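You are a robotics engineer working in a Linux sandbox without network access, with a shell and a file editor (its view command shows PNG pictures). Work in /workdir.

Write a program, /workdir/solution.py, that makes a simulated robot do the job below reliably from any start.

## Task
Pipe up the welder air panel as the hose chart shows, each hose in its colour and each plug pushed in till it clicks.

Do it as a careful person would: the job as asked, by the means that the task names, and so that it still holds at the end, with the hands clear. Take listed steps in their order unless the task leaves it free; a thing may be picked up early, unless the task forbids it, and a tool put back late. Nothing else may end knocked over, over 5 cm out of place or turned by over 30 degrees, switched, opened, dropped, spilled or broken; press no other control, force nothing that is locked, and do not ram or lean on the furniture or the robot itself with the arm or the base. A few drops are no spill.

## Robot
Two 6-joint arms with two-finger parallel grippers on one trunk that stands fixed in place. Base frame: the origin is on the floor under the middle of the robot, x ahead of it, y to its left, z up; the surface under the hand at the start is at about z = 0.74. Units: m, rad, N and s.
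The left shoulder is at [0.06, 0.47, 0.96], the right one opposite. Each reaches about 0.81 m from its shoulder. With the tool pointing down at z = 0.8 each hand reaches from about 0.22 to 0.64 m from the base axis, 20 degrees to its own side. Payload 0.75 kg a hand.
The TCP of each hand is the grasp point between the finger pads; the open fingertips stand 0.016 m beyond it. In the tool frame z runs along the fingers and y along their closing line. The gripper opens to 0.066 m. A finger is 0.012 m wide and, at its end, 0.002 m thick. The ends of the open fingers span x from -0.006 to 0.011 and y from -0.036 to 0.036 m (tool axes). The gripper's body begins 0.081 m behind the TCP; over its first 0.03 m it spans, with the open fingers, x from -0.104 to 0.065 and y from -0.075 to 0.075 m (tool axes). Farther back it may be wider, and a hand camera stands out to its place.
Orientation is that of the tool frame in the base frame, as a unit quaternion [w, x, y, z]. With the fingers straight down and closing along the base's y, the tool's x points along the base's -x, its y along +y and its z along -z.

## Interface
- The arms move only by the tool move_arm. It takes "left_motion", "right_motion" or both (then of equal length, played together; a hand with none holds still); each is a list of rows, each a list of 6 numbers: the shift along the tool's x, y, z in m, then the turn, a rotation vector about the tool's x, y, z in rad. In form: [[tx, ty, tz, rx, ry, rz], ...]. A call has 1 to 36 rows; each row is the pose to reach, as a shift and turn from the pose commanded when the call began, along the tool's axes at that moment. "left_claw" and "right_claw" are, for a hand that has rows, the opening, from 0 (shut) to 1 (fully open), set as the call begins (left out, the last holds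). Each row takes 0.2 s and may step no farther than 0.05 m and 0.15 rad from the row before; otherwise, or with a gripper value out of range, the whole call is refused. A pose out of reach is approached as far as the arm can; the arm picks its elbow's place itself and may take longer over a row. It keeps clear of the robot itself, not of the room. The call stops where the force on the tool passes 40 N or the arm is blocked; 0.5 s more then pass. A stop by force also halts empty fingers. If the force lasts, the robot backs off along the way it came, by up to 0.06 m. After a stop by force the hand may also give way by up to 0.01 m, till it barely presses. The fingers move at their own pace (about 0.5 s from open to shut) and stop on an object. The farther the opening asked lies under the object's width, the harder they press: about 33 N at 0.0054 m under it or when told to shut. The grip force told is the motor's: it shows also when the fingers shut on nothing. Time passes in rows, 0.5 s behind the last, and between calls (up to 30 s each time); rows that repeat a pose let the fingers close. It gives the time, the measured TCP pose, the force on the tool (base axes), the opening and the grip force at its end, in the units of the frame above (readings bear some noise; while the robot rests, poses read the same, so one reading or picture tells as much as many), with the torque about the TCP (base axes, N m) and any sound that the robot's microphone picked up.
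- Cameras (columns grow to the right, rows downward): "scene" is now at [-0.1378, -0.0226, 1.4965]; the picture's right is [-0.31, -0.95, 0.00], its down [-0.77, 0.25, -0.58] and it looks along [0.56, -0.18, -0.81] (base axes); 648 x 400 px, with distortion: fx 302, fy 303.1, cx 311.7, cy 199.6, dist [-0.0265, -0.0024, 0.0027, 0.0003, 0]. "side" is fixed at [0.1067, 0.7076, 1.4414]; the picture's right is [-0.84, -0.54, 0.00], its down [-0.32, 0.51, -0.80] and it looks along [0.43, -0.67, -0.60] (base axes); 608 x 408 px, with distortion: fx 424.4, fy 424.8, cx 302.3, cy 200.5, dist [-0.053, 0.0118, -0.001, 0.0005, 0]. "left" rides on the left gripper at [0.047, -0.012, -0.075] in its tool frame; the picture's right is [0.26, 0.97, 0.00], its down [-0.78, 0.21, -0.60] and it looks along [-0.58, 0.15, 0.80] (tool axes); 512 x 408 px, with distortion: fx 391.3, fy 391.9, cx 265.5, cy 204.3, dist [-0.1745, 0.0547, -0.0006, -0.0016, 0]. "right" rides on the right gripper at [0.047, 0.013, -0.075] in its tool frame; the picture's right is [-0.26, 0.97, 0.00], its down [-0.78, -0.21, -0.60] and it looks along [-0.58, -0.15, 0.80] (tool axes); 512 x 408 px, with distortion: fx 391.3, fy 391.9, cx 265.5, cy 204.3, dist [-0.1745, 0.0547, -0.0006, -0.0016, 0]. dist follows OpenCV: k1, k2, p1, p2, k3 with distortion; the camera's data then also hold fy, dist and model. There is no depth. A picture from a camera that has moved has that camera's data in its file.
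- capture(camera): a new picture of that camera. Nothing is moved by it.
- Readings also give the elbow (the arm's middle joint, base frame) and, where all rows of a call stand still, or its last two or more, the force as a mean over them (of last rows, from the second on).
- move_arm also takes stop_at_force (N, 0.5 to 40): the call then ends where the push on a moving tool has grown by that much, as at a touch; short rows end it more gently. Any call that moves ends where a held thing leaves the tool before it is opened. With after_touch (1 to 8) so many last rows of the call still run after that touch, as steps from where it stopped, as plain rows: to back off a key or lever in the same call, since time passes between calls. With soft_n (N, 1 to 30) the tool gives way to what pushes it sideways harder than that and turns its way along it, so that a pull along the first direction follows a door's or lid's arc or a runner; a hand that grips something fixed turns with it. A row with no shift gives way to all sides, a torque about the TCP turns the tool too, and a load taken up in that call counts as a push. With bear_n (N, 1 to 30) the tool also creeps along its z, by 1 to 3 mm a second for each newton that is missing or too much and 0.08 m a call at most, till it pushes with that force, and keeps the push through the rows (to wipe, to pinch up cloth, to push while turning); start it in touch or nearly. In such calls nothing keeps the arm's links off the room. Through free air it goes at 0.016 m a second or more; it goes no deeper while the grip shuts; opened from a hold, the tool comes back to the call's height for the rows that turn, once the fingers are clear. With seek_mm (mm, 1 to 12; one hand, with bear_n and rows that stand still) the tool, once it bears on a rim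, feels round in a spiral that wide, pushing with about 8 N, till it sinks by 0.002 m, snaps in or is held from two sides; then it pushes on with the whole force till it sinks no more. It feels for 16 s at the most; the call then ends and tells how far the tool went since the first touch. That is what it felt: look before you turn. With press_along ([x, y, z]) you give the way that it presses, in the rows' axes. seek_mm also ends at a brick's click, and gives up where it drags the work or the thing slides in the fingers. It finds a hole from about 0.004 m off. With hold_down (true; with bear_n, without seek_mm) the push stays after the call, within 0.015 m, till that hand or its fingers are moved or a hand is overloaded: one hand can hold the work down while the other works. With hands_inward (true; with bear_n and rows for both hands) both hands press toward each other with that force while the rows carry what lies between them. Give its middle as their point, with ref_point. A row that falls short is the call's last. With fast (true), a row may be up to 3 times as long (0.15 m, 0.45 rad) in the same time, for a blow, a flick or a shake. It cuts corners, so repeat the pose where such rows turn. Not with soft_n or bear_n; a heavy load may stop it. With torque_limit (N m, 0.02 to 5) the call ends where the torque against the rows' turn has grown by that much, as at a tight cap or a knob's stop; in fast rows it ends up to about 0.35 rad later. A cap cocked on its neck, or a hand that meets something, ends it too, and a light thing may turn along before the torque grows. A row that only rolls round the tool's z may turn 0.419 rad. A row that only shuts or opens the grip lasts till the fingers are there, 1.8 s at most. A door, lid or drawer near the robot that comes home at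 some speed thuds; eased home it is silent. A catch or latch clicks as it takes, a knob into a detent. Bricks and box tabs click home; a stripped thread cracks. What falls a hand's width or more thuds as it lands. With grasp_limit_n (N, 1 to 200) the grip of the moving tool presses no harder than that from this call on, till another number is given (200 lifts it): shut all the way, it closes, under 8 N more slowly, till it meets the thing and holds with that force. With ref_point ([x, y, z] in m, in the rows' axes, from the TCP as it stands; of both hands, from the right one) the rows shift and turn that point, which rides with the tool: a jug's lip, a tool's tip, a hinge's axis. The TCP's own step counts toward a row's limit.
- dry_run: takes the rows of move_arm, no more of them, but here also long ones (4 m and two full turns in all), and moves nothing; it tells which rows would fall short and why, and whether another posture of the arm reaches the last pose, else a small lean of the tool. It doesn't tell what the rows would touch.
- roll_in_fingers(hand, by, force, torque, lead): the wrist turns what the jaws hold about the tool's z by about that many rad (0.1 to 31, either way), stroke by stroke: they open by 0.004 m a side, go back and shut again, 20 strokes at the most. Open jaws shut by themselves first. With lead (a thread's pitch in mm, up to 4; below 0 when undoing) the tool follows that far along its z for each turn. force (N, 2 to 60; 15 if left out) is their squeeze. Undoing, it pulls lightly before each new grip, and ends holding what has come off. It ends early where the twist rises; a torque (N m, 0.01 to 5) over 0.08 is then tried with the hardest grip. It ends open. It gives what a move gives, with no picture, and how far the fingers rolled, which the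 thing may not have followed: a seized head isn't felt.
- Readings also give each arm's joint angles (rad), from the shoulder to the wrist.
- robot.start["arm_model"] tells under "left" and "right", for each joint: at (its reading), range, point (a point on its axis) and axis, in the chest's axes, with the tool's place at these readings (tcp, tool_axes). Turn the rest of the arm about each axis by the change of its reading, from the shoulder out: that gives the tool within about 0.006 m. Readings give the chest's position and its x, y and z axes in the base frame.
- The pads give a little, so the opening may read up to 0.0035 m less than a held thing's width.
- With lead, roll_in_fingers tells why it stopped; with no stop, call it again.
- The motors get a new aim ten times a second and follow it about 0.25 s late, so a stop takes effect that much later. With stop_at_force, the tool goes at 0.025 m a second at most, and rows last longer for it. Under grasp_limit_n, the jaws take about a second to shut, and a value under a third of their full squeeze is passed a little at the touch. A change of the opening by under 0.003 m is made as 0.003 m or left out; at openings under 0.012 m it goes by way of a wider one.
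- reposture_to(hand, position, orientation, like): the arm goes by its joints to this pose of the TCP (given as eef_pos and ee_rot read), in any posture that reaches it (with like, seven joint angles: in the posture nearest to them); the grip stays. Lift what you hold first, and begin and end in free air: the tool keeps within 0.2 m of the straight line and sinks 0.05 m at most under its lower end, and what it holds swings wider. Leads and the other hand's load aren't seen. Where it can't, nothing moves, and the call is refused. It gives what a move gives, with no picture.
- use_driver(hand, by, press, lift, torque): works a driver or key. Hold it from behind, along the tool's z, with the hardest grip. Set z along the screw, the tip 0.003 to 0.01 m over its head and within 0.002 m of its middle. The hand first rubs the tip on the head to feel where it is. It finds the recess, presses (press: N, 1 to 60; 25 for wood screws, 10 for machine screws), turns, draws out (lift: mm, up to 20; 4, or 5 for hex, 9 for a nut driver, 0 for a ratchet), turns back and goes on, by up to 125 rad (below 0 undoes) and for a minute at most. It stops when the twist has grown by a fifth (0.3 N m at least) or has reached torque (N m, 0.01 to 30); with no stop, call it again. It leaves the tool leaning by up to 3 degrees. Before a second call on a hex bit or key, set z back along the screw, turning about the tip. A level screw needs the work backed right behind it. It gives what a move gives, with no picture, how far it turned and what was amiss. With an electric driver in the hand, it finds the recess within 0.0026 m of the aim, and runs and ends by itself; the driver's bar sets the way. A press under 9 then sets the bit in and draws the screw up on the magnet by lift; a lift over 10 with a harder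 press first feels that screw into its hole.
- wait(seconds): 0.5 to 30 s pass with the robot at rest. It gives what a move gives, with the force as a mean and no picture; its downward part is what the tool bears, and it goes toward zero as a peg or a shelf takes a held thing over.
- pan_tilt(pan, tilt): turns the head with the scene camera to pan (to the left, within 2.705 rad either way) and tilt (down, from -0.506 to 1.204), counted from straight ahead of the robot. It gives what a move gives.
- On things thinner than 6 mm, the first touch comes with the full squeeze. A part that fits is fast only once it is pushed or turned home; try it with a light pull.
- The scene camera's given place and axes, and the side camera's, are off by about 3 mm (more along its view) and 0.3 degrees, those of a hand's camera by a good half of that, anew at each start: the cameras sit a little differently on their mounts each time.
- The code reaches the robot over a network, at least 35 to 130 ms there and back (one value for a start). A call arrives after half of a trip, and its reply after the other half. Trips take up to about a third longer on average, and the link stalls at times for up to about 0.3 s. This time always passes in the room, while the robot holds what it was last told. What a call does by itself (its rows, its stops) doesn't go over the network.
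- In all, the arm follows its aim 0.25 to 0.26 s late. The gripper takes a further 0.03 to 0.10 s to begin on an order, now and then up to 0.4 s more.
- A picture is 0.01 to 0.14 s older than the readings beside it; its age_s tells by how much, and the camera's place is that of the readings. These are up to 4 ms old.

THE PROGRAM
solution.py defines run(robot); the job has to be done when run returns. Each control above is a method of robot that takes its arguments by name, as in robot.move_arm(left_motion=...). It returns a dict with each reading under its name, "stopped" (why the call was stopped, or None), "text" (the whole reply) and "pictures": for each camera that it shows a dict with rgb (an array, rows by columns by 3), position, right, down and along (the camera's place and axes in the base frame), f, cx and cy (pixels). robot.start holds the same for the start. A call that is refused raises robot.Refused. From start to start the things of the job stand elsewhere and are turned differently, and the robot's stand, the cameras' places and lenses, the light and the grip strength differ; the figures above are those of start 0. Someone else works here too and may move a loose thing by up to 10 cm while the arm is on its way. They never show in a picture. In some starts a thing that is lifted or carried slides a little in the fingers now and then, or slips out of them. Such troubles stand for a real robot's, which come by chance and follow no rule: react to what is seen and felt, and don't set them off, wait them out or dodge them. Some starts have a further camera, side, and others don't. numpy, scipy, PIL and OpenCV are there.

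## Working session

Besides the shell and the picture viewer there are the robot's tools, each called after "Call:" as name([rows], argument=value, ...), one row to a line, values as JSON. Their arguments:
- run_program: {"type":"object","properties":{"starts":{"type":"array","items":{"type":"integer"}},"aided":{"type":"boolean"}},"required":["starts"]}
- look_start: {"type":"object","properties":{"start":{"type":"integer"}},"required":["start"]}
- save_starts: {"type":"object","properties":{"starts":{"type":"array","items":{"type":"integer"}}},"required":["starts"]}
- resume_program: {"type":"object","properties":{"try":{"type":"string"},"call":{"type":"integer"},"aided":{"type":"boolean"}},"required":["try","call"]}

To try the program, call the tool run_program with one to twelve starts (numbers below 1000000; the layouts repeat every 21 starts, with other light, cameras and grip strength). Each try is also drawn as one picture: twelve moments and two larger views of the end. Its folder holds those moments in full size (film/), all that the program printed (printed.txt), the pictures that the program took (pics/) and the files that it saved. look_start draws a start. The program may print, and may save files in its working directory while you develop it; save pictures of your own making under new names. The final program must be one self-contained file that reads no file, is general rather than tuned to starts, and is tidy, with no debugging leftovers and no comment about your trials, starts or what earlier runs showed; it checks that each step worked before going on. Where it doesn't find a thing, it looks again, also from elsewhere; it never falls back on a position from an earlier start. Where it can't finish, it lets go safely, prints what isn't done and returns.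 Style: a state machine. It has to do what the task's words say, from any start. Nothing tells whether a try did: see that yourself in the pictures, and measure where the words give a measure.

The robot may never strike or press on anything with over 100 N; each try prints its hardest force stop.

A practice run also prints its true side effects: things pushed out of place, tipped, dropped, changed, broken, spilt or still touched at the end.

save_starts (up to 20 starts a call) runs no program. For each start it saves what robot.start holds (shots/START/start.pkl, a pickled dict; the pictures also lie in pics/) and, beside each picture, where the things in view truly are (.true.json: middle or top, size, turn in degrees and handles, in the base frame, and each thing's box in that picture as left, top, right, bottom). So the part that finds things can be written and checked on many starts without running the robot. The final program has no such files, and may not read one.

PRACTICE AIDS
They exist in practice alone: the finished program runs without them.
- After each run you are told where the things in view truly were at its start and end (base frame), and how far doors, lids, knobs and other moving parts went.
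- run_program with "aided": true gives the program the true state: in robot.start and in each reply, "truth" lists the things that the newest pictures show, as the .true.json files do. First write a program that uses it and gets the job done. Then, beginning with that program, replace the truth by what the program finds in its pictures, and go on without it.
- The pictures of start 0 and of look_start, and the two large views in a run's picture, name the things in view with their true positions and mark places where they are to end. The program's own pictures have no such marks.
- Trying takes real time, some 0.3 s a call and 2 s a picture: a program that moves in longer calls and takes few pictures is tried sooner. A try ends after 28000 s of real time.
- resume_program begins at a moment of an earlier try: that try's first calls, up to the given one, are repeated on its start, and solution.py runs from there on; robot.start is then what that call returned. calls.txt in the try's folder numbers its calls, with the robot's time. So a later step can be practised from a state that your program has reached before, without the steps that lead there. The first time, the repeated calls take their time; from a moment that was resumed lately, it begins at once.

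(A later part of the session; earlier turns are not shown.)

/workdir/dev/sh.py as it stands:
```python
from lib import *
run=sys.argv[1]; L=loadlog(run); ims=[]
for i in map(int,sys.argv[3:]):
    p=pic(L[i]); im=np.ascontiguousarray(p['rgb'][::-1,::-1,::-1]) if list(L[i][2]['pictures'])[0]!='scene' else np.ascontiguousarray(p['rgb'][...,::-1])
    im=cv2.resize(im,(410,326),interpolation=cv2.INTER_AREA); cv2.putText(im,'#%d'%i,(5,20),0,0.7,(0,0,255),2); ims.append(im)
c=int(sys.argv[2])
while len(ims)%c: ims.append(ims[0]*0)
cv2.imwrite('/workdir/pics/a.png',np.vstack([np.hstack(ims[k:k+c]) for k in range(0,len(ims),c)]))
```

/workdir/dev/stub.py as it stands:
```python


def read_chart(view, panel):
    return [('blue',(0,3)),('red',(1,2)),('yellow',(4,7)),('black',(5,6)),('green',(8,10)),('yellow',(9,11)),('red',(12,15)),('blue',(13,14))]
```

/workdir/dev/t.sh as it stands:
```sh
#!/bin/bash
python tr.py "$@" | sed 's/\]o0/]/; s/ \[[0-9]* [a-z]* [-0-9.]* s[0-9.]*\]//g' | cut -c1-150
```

```bash
cd /workdir/dev; diff -r ../src ../src_031 && echo same; ./t.sh 031_start134 | sed 's/ \[none\]//g' | cut -c1-135 | head -90
```

```text
same

red15 t=47 #22 r 0.00 c0.3 at [-91 -212 7]/-9/1 s0.96 leash 121 >[-140 -448 8] g4.5
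yellow4 t=83 #40 r 0.00 c0.0 at [-160 102 7]/11/-2 s0.97 leash 97 >[-140 -88 8] g4.5
blue13 t=118 #58 r 0.00 c1.2 at [-90 -294 7]/-15/1 s0.97 leash 55 >[-140 -392 8] g3.7
green10 t=152 #76 r 0.00 c0.1 at [-61 59 6]/-7/1 s0.95 leash 103 >[-140 -168 8] g4.5
blue3 t=193 #96 l 0.00 c0.0 at [-61 216 7]/-12/-0 s0.96 leash 97 >[-140 112 8] g4.8
red2 t=224 #114 l 0.55 c0.1 at [-68 383 7]/11/2 s0.97 >[-63 375 8] g14.7 {-1.2,0.6>16.5 f32/12!}
red1 t=260 #145 l 0.55 c0.0 at [-91 394 5]/48/2 s1.00 g14.7 {-0.6,-0.0>16.7 f24/15!}
blue3 t=298 #175 l 0.55 o21 c3.9 at [-139 101 7]/-13/0 s0.96 >[-48 113 8]o1 g15.0 {0.2,-0.5>15.6 f24/15!}
blue0 t=332 #202 l 0.55 c0.4 at [-114 64 8]/-61/-0 s0.96 g14.7 {-0.6,0.2>17.6 f32/14!}
black5 t=376 #233 r 0.65 c1.7 at [-52 -27 7]/-17/1 s0.62 >[-64 -4 8] g14.7 {-0.6,-0.4>18.3 f50/14!}
black6 t=431 #271 r 0.65 o44 c0.3 at [-67 -30 7]/-45/0 s0.64 g14.7 {0.9,0.6>18.1 f32/13!}
yellow7 t=470 #300 r 0.65 r-0.06 c1.2 at [-125 -79 8]/14/1 s0.95 >[-63 -99 8]o1 g14.8
 !t=481 #310 align: the hand did not arrive
 SET_DOWN yellow7 t=483 #311
yellow7 t=505 #321 r 0.65 c0.2 at [-99 -83 8]/1/3 s0.93 >[-63 -99 8]o1 g14.7 {-0.8,-0.1>15.8 f24/13!}
 RECALL yellow4 t=539 #351
yellow7 t=549 #355 r 0.55 c0.0 at [-13 21 51]/-1/-1 s0.86 RECALLED g14.4 {?,?>-23.3 f30/-5 pop}
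 SET_DOWN yellow7 t=559 #366
yellow7 t=572 #373 r 0.25 c0.9 at [-107 17 8]/17/3 s0.99 leash 115 >[-140 8 8] g4.3
yellow7 t=606 #394 r 0.55 c0.0 at [-140 21 7]/0/1 s0.96 >[-40 -69 8]o1 g14.6 {0.9,0.5>17.3 f32/15!}
yellow4 t=663 #438 r b-1 0.75 r0.06 c11.1 at [-173 -253 8]/33/1 s0.95 g14.8 {0.9,-0.3>15.9 f24/15!}
yellow9 t=707 #469 r 0.00 c0.0 at [-164 -107 7]/-84/0 s0.95 leash 97 >[-140 -312 8] g4.2 <#478 stop r19>
 !t=716 #469 relay: the move was stopped
 SET_DOWN yellow9 t=720 #478
yellow11 t=754 #495 r 0.25 c0.9 at [-31 -63 7]/2/1 s0.95 leash 79 >[-140 -288 7] g4.1 <#504 stop r16>
 !t=762 #495 relay: the move was stopped
 SET_DOWN yellow11 t=766 #504
yellow11 t=801 #522 r 0.00 c0.0 at [-111 -41 7]/33/2 s0.98 leash 91 >[-140 -288 7] g5.5 <#530   heard: thud | stopped in row 14 (right 
 !t=808 #522 relay: the move was stopped
yellow9 t=843 #545 r 0.00 c1.0 at [-116 -6 6]/75/2 s1.00 leash 61 >[-140 -288 7] g4.5 <#553 stop r22>
 !t=851 #545 relay: the move was stopped
 SET_DOWN yellow9 t=856 #553
yellow9 t=874 #561 r 0.00 c0.3 at [-103 -64 7]/85/-3 s0.95 leash 79 >[-140 -288 7] g0.0
 !t=874 #561 grasp: the fingers closed to 0.0 mm
yellow9 t=896 #574 r 0.00 c2.5 at [-120 -61 7]/94/-2 s0.98 leash 55 >[-140 -288 7] g3.2 <#583 stop r23>
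 !t=904 #574 relay: the move was stopped
 SET_DOWN yellow9 t=909 #583
 !t=926 #591 plan: there is no room for the fingers x3
yellow9 t=952 #599 r 0.00 c33.6 at [-140 -91 8]/144/-4 s1.00 leash 37 >[-140 -312 7] g4.5 <#607 stop r25>
 !t=960 #599 relay: the move was stopped
 SET_DOWN yellow9 t=965 #607
 !t=984 #615 plan: there is no room for the fingers x4
yellow9 t=1024 #627 r 0.00 c6.6 at [-101 -122 11]/165/-18 s0.83 leash 37 >[-140 -232 7] g4.7 <#636 stop r31>
 !t=1032 #627 relay: the move was stopped
 SET_DOWN yellow9 t=1039 #636 <#637 stop r22>
 !t=1062 #646 plan: there is no room for the fingers
green10 t=1070 #648 r 0.55 c0.3 at [-122 -196 7]/-58/-0 s0.89 >[-28 -47 7] g14.7 {0.6,0.6>18.7 f50/12!}
green8 t=1109 #680 r 0.65 r-0.12 o21 c4.1 at [-21 -85 7]/-6/1 s0.96 g14.8 {-1.1,0.0>19.1 f41/11!}
yellow11 t=1159 #715 r 0.35 r0.12 k-0.2 o32 c39.4 at [-125 -126 14]/-160/-10 s0.66 >[-28 -211 7]o1 g15.0 <#723 stop r4>
 !t=1166 #715 carry: the move was stopped
 SET_DOWN yellow11 t=1175 #723
 !t=1214 #739 plan: there is no room for the fingers x2
yellow11 t=1311 #774 r 0.25 r0.12 k-0.2 o32 c46.8 at [-109 -130 19]/-161/-6 s0.55 >[-28 -211 7]o1 g14.6 <#781 stop r36>
 !t=1318 #774 carry: the move was stopped
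 SET_DOWN yellow11 t=1326 #781
 !t=1364 #797 plan: there is no room for the fingers
blue13 t=1389 #809 r b-1 0.75 r-0.06 k-0.2 o26 c7.8 at [-142 -396 9]/-4/-5 s0.89 >[-63 -375 7] g14.9 {0.3,0.7>18.2 f50/8!}
blue14 t=1433 #840 r 0.55 r-0.06 c3.1 at [-178 -360 6]/-112/0 s0.96 g14.7 {-0.2,-1.2>18.0 f41/15!}
red15 t=1477 #873 r b-1 0.75 r-0.06 o21 c8.8 at [-116 -454 8]/8/1 s0.88 >[-40 -441 7]o1 g14.4 {-0.6,0.0>15.3 f24/14!}
red12 t=1514 #900 r 0.55 r-0.06 c1.9 at [-82 -494 7]/-49/0 s0.91 g14.7 {0.6,-0.1>18.0 f32/13!}
 !t=1548 #930 plan: there is no room for the fingers x7
yellow9 t=1674 #986 r 0.25 r0.12 k-0.2 o32 c49.0 at [-105 -134 20]/-163/-4 s0.77 >[-28 -103 7] g15.0 <#994 stop r14>
 !t=1680 #986 carry: the move was stopped
 SET_DOWN yellow9 t=1692 #994 <#995 stop r14> <#998 stop r4>
yellow9 t=1775 #1028 r 0.25 c38.3 at [-131 -101 6]/129/2 s0.85 >[-28 -103 7] g14.6 {0.8,-1.3>21.4 f58/18 STOP! STOP}
 RECALL yellow11 t=1824 #1068
 INSPECT  t=1824 #1068 [
green10 t=1866 #1094 r 0.45 c0.6 at [-16 -118 49]/1/-0 s0.77 g14.5 {?,?>17.8 f64/1 STOP STOP}
green10 t=1890 #1113 r 0.55 r-0.24 c0.5 at [-11 -118 49]/1/-0 s0.83 RECALLED g14.4 {?,?>7.4 f22/-12 pop} {-0.6,0.5>19.3 f45/13 STOP! ST
 INSPECT  t=1917 #1139 [
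```

```bash
cd /workdir/dev; ./t.sh 031_start136 | sed 's/ \[none\]//g' | cut -c1-135 | head -48
```

```text
blue0 t=45 #21 l 0.00 c0.6 at [-131 292 8]/15/4 s0.90 leash 85 >[-140 448 8] g3.3
red12 t=79 #40 r 0.00 c0.0 at [-129 -170 7]/35/2 s1.01 leash 103 >[-140 -488 8] g4.6 <#49   heard: thud>
yellow7 t=117 #61 l 0.00 c0.0 at [-101 168 7]/-30/-0 s0.97 leash 97 >[-140 248 8] g4.6
black5 t=148 #80 l 0.25 c1.2 at [-45 -25 7]/-2/0 s0.96 leash 103 >[-140 168 8] g5.0
green10 t=186 #101 r 0.65 c0.2 at [-84 30 7]/12/1 s0.97 >[-72 12 8] g14.7 {-0.3,-0.8>17.0 f32/19!}
green8 t=220 #132 r 0.65 r-0.06 c1.1 at [-58 -8 7]/36/1 s0.97 g14.9 {0.4,0.3>16.4 f32/15!}
black6 t=263 #164 l 0.55 c1.1 at [-134 171 7]/11/1 s0.74 >[-48 163 8] g14.7 {0.4,-1.3>17.4 f32/17!}
black5 t=300 #196 l 0.55 c0.0 at [-109 205 6]/57/2 s0.85 g14.9 {0.1,-0.6>18.5 f50/17 STOP!}
 !t=371 #255 seek: the plug was not found x46
blue13 t=2652 #1612 r b-1 0.75 c3.5 at [-78 -357 7]/10/1 s0.91 >[-48 -355 6] g14.7 {0.2,-0.0>15.7 f24/12!}
blue14 t=2688 #1642 r 0.55 c0.9 at [-71 -433 8]/-41/1 s0.97 g14.5 {1.6,0.9>15.9 f32/13!}
yellow4 t=2726 #1671 l 0.55 o21 c3.3 at [-131 251 7]/10/1 s1.00 >[-40 261 6]o1 g14.5 {-0.0,-0.6>17.3 f32/15!}
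yellow7 t=2759 #1700 l 0.55 r-0.12 c1.7 at [-76 293 7]/42/1 s0.99 g14.5 {0.2,0.4>17.1 f32/15 STOP!}
```

```bash
cd /workdir/dev; sed -n '1,125p' ../runs/031_start136/trace.txt | grep -v 'feel err\|move [lr]' | cut -c1-140 | grep -v 'black\|green\|blue' ; python - <<'E'
import cv2,glob
fs=sorted(glob.glob('/workdir/runs/031_start136/film/*')); print(fs[:4])
E
python sh.py 031_start136 3 4 8 10 38 40 55
```

```text
READ  t=0 #0 
    #1 reposture_to  
    #2 reposture_to  
    #3 pan_tilt  
    #4 capture scene 
SURVEY  t=5 #4 
  #6 look rings [13, 14, 15] 
       12 red [-132 -169 8]/35/1 s0.76  
       9 yellow [-133 -227 8]/-19/1 s0.86  
       11 yellow [-155 -260 7]/-51/-1 s0.92  
  #8 look rings [10, 11, 12, 13, 14, 15] 
       12 red [-131 -169 8]/35/4 s0.99  
       15 red [-163 -124 7]/39/-1 s1.00  
       9 yellow [-133 -227 7]/-17/1 s0.99  
       11 yellow [-154 -261 8]/-49/-1 s0.98  
  #10 look rings [6, 7, 8, 9, 10, 11, 12] 
       15 red [-163 -124 8]/40/0 s0.99  
       4 yellow [-126 128 7]/-30/1 s0.88  
       11 yellow [-182 -221 8]/-32/1 s0.60  
  #13 look rings [0, 1, 2] 
       1 red [-183 366 7]/13/2 s0.96  
       2 red [-169 321 7]/14/3 s0.96  
  #15 look rings [0, 1, 2, 3, 4, 5] 
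       1 red [-183 366 8]/13/2 s0.97  
       2 red [-169 320 7]/13/1 s0.98  
       4 yellow [-126 127 8]/-28/1 s0.99  
       7 yellow [-103 169 7]/-30/0 s0.97  
  #17 look rings [4, 5, 6, 7, 8, 9] 
       15 red [-162 -124 8]/41/-0 s0.80  
       4 yellow [-126 127 8]/-27/1 s0.85  
CHOOSE  t=31 #17 
  #19 look rings [0, 1, 2, 3, 4] 
       1 red [-182 367 8]/13/2 s0.77  
       2 red [-169 321 7]/13/2 s0.99  
CHOOSE  t=39 #19 
  #21 look rings [] 
    grip gap 3.3 force 33.0
    grip gap 24.1 force 0.0
  #35 look rings [0] 
CHOOSE  t=65 #35 
FIND red12 t=65 #35 
  #38 look rings [9, 10, 11, 12, 13, 14, 15] 
      *12 red [-131 -169 8]/36/3 s0.99  
       15 red [-163 -124 8]/40/-1 s0.96  
       9 yellow [-133 -227 7]/-18/1 s0.98  
       11 yellow [-154 -261 7]/-49/-2 s0.99  
CHOOSE  t=73 #38 
PLAN red12 t=73 #38 
APPROACH red12 t=73 #38 
  #40 look rings [] 
      *12 red [-129 -170 7]/35/2 s1.01  
GRASP red12 t=79 #40 r b1 tilt 0.00 roll 0.00 skew 0.0 open 27 cost 0.0 at [-129 -170 7]/35/2 s1.01 leash 103 land [-140 -488 8]/-0/0 s0.00 
    grip gap 4.6 force 32.4
RELAY red12 t=87 #48 
    #49 move_arm  heard: thud
    grip gap 23.7 force 0.1
FIND red12 t=99 #52 
  #54 look rings [] 
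       15 red [-138 -493 8]/10/2 s0.99  
      strays 7 from [-266 -512] to [-170 -498]
  #56 look rings [12, 13, 14, 15] 
      *12 red [-138 -493 8]/9/2 s1.00  
       15 red [-154 -408 8]/26/0 s1.00  
['/workdir/runs/031_start136/film/00_0s.png', '/workdir/runs/031_start136/film/01_79s.png', '/workdir/runs/031_start136/film/02_133s.png', '/workdir/runs/031_start136/film/03_275s.png']Traceback (most recent call last):
  File "/workdir/dev/sh.py", line 4, in <module>
    p=pic(L[i]); im=np.ascontiguousarray(p['rgb'][::-1,::-1,::-1]) if list(L[i][2]['pictures'])[0]!='scene' else np.ascontiguousarray(p['rgb'][...,::-1])
  File "/workdir/dev/lib.py", line 10, in pic
    ps=entry[2]['pictures']; c=c or list(ps)[0]; p=dict(ps[c])
                                    ~~~~~~~~^^^
IndexError: list index out of range
```

View /workdir/pics/a.png

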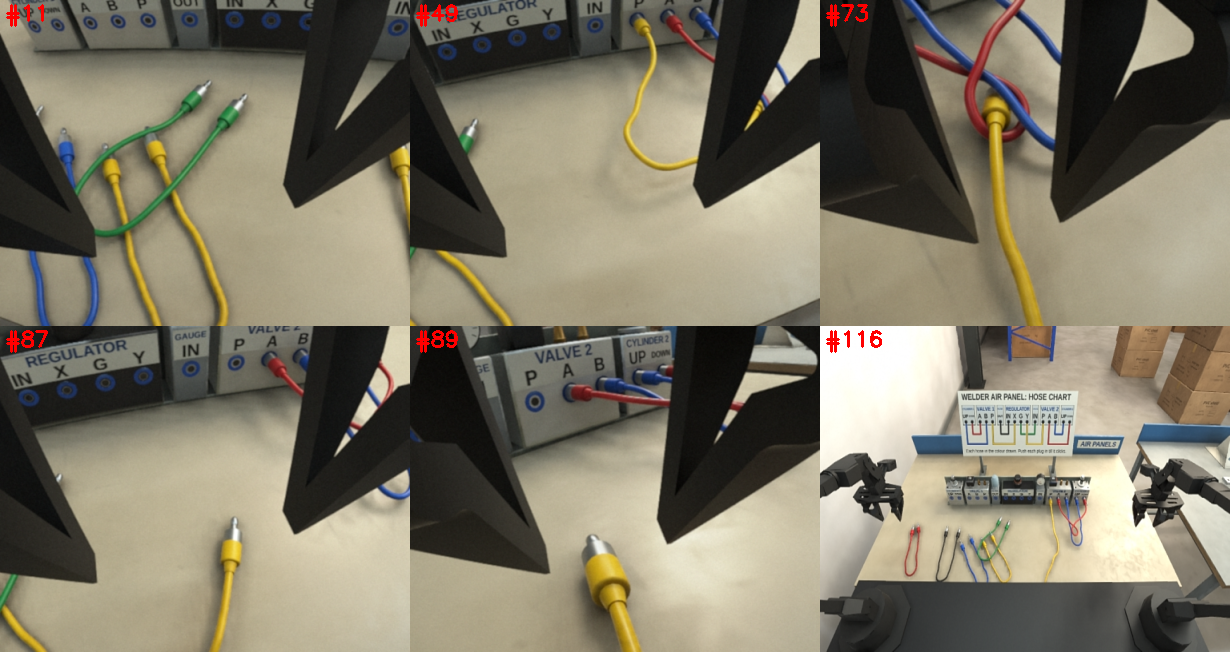

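```bash
cd /workdir/dev; python sh.py 031_start136 3 4 8 10 38 40 56; python - <<'E'
import cv2,numpy as np
a=cv2.imread('/workdir/pics/a.png'); ims=[cv2.imread('/workdir/runs/031_start136/film/'+f) for f in ('01_79s.png','02_133s.png')]
b=np.hstack([cv2.resize(i,(615,380)) for i in ims]); cv2.imwrite('/workdir/pics/a.png',np.vstack([a,b]))
E
```

```text
(no output)
```

View /workdir/pics/a.png

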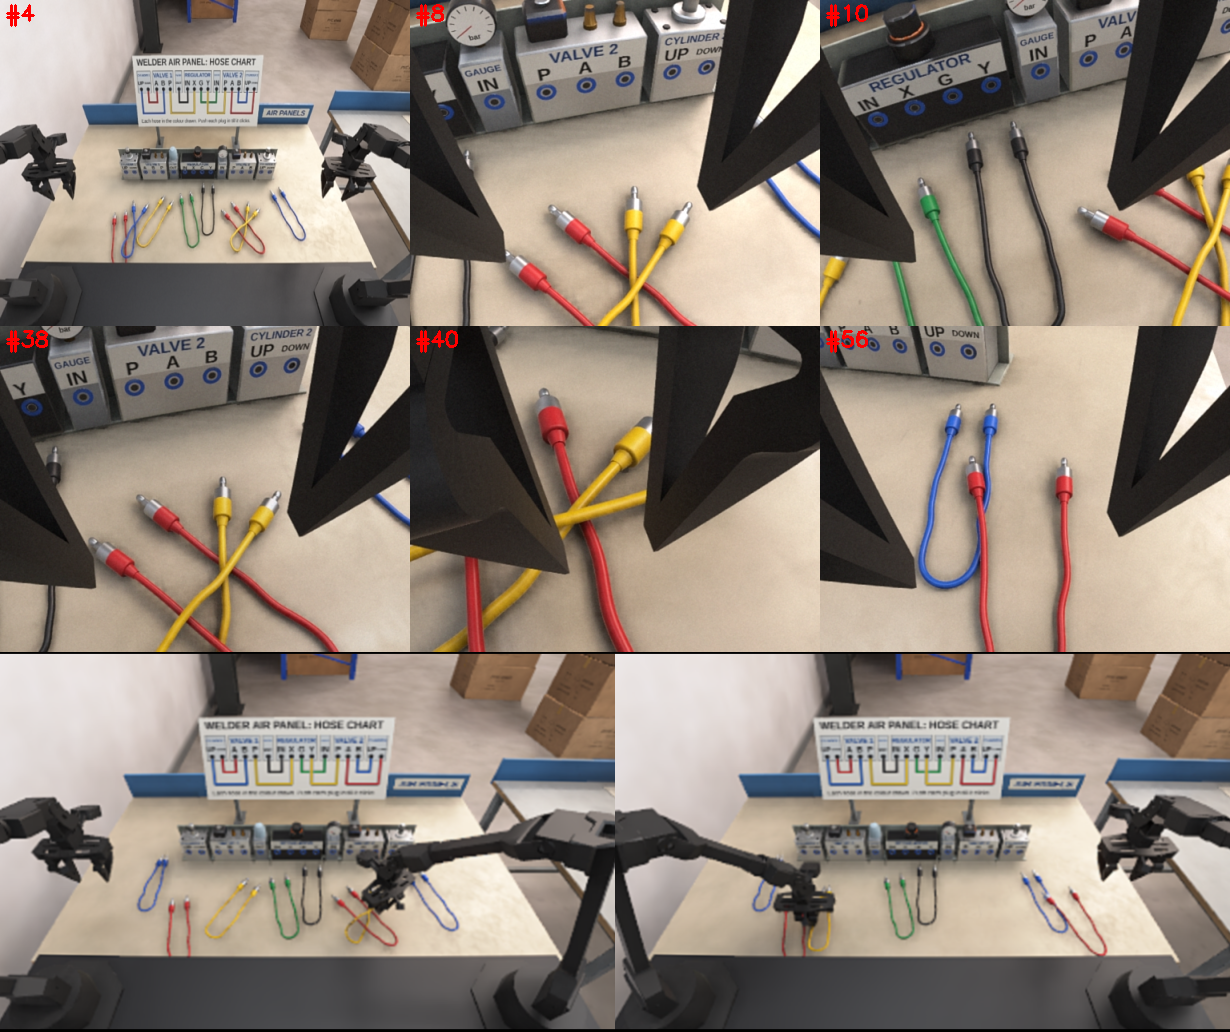

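```bash
cd /workdir/dev; awk '/t=6[0-9] /,/GRASP yellow9 t=707/' ../runs/031_start134/trace.txt | grep '^GRASP\|^FIND y\|^RELAY y\|^SET_DOWN\|laid\|[0-9] yellow\|^RECALL' | cut -c1-130 | awk '/^GRASP/{print; last=""; next} {k=$1 $2; if($0!=last) print; last=$0}' | sed 's/ b1 tilt.* at / at /' | head -120
```

```text
FIND yellow4 t=70 #36 
      *4 yellow [-160 103 8]/12/1 s0.98  
       7 yellow [-169 150 8]/14/-1 s0.97  
      *4 yellow [-160 102 7]/11/-2 s0.97  
GRASP yellow4 t=83 #40 r at [-160 102 7]/11/-2 s0.97 leash 97 land [-140 -88 8]/-
RELAY yellow4 t=92 #48 
FIND yellow4 t=104 #52 
      *4 yellow [-136 -119 8]/18/3 s0.99  
       7 yellow [-142 -98 8]/7/2 s0.98  
       9 yellow [-196 -223 8]/28/0 s0.86  
       4 yellow [-136 -119 8]/17/0 s0.67  
       9 yellow [-196 -223 8]/28/3 s0.80  
GRASP blue13 t=118 #58 r at [-90 -294 7]/-15/1 s0.97 leash 55 land [-140 -392 8]/
       9 yellow [-196 -222 7]/27/1 s0.89  
       7 yellow [-142 -97 7]/6/1 s0.78  
GRASP green10 t=152 #76 r at [-61 59 6]/-7/1 s0.95 leash 103 land [-140 -168 8]/-
       4 yellow [-111 -154 8]/2/3 s0.93  
       9 yellow [-196 -222 8]/30/4 s0.95  
       11 yellow [-175 -254 8]/35/3 s0.93  
GRASP blue3 t=193 #96 l at [-61 216 7]/-12/-0 s0.96 leash 97 land [-140 112 8]/-1
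GRASP red2 t=224 #114 l at [-68 383 7]/11/2 s0.97 land [-63 375 8]/38/0 s0.00 ove
GRASP red1 t=260 #145 l at [-91 394 5]/48/2 s1.00
GRASP blue3 t=298 #175 l at [-139 101 7]/-13/0 s0.96 land [-48 113 8]/-30/0 s0.00
GRASP blue0 t=332 #202 l at [-114 64 8]/-61/-0 s0.96
       4 yellow [-110 -155 8]/-1/-1 s0.72  
       7 yellow [-126 -79 8]/16/3 s0.93  
GRASP black5 t=376 #233 r at [-52 -27 7]/-17/1 s0.62 land [-64 -4 8]/-39/0 s0.00 
       4 yellow [-111 -153 8]/4/0 s0.78  
       7 yellow [-126 -79 8]/15/1 s0.92  
       4 yellow [-111 -154 8]/3/3 s0.84  
       7 yellow [-126 -79 8]/16/3 s0.95  
GRASP black6 t=431 #271 r at [-67 -30 7]/-45/0 s0.64
FIND yellow7 t=460 #296 
       4 yellow [-111 -155 8]/3/3 s0.93  
      *7 yellow [-125 -79 7]/15/3 s0.97  
       9 yellow [-195 -223 7]/28/2 s1.03  
       11 yellow [-174 -255 8]/33/1 s0.91  
       4 yellow [-82 -166 -4]/8/2 s0.78  
      *7 yellow [-125 -79 8]/14/1 s0.95  
       9 yellow [-110 -154 8]/2/0 s0.77  
GRASP yellow7 t=470 #300 r at [-125 -79 8]/14/1 s0.95 land [-63 -99 8]/-39/0 s0.
SET_DOWN yellow7 t=483 #311 
    laid [-100 -79 8]/14/1 s0.95
FIND yellow9 t=491 #315 
       4 yellow [-104 -146 8]/-5/3 s0.97  
       7 yellow [-98 -82 7]/2/4 s0.98  
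      *9 yellow [-196 -222 8]/29/1 s0.98  
       11 yellow [-174 -254 8]/35/2 s0.92  
FIND yellow7 t=494 #317 
       4 yellow [-104 -146 8]/-1/1 s0.94  
      *7 yellow [-98 -83 7]/2/4 s0.97  
       9 yellow [-195 -222 8]/29/1 s0.96  
       11 yellow [-174 -255 7]/34/1 s0.84  
       4 yellow [-104 -147 8]/-5/-0 s0.83  
      *7 yellow [-99 -83 8]/1/3 s0.93  
GRASP yellow7 t=505 #321 r at [-99 -83 8]/1/3 s0.93 land [-63 -99 8]/-39/0 s0.00 
FIND yellow4 t=532 #347 
      *4 yellow [-85 -144 8]/-53/1 s0.99  
      *4 yellow [-85 -144 8]/-53/1 s0.94  
       11 yellow [-175 -254 8]/35/2 s0.62  
RECALL yellow4 t=539 #351 
FIND yellow7 t=539 #351 
      NOTE port 7 yellow depth -0.1 s0.86
       4 yellow [-86 -144 8]/-52/1 s0.97  
      *7 yellow [-12 21 50]/-1/0 s0.86  
      NOTE port 7 yellow depth -1.5 s0.86
      *7 yellow [-13 21 51]/-1/-1 s0.86  
GRASP yellow7 t=549 #355 r at [-13 21 51]/-1/-1 s0.86 RECALLED
SET_DOWN yellow7 t=559 #366 
    laid [-130 11 8]/-1/0 s0.00
FIND yellow7 t=566 #369 
      *7 yellow [-107 17 7]/18/5 s0.97  
      *7 yellow [-107 17 8]/17/3 s0.99  
GRASP yellow7 t=572 #373 r at [-107 17 8]/17/3 s0.99 leash 115 land [-140 8 8]/-1
RELAY yellow7 t=582 #382 
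FIND yellow7 t=593 #386 
      *7 yellow [-141 22 7]/0/2 s0.97  
FIND yellow4 t=594 #388 
      *4 yellow [-162 -78 8]/-9/2 s0.61  
       7 yellow [-141 22 7]/0/1 s0.97  
      *4 yellow [-163 -83 8]/-24/2 s0.98  
       7 yellow [-141 22 7]/0/2 s0.97  
      *7 yellow [-140 21 7]/0/1 s0.96  
GRASP yellow7 t=606 #394 r at [-140 21 7]/0/1 s0.96 land [-40 -69 8]/-25/0 s0.00 
FIND yellow4 t=636 #422 
       9 yellow [-162 -104 6]/-77/0 s0.94  
       9 yellow [-162 -104 7]/-77/1 s0.95  
       9 yellow [-161 -104 7]/-77/-1 s0.95  
       11 yellow [-195 -223 8]/28/1 s0.98  
       9 yellow [-161 -103 8]/-80/3 s0.97  
       9 yellow [-163 -101 7]/-80/2 s0.70  
      *4 yellow [-174 -254 8]/35/2 s0.97  
       9 yellow [-162 -103 8]/-78/1 s0.84  
       11 yellow [-196 -222 8]/29/2 s1.00  
      *4 yellow [-173 -253 8]/33/1 s0.95  
       9 yellow [-162 -102 8]/-79/-1 s0.62  
       11 yellow [-195 -221 8]/27/0 s0.88  
GRASP yellow4 t=663 #438 r b-1 tilt 0.75 roll 0.06 skew 0.0 open 27 cost 11.1 at [-173 -253 8]/33/1 s0.95
FIND yellow9 t=695 #464 
      *9 yellow [-165 -105 7]/-86/2 s0.91  
      *9 yellow [-164 -107 7]/-84/0 s0.95  
GRASP yellow9 t=707 #469 r at [-164 -107 7]/-84/0 s0.95 leash 97 land [-140 -312 
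```

```bash
cd /workdir; ls; wc -l src/*; cat build.sh
```

```text
build.sh
dev
pics
runs
shots
solution.py
src
src_008
src_010
src_012
src_016
src_017
src_018
src_020
src_022
src_026
src_031
start0
   242 src/a_base.py
   103 src/b_panel.py
   341 src/b_plug.py
    57 src/b_sheet.py
   318 src/c_arm.py
   544 src/d_plan.py
   572 src/e_job.py
  2177 total
#!/bin/bash
# usage: build.sh LIMIT [extra files]   (dev build)   |   build.sh final
cd /workdir
if [ "$1" = final ]; then cat src/[a-z]_*.py > solution.py; exit; fi
L=$1; shift
python - "$L" "$@" <<'P'
import sys,glob
s=''.join(open(f).read() for f in sorted(glob.glob('src/[a-z]_*.py')))
if 'def read_chart' not in s: s+=open('dev/stub.py').read()
s+=open('dev/tail.py').read().replace('LIMIT_PLACEHOLDER',sys.argv[1]).replace('EXTRA_PLACEHOLDER',''.join(open(f).read() for f in sys.argv[2:]))
open('solution.py','w').write(s); compile(s,'s','exec')
P
```

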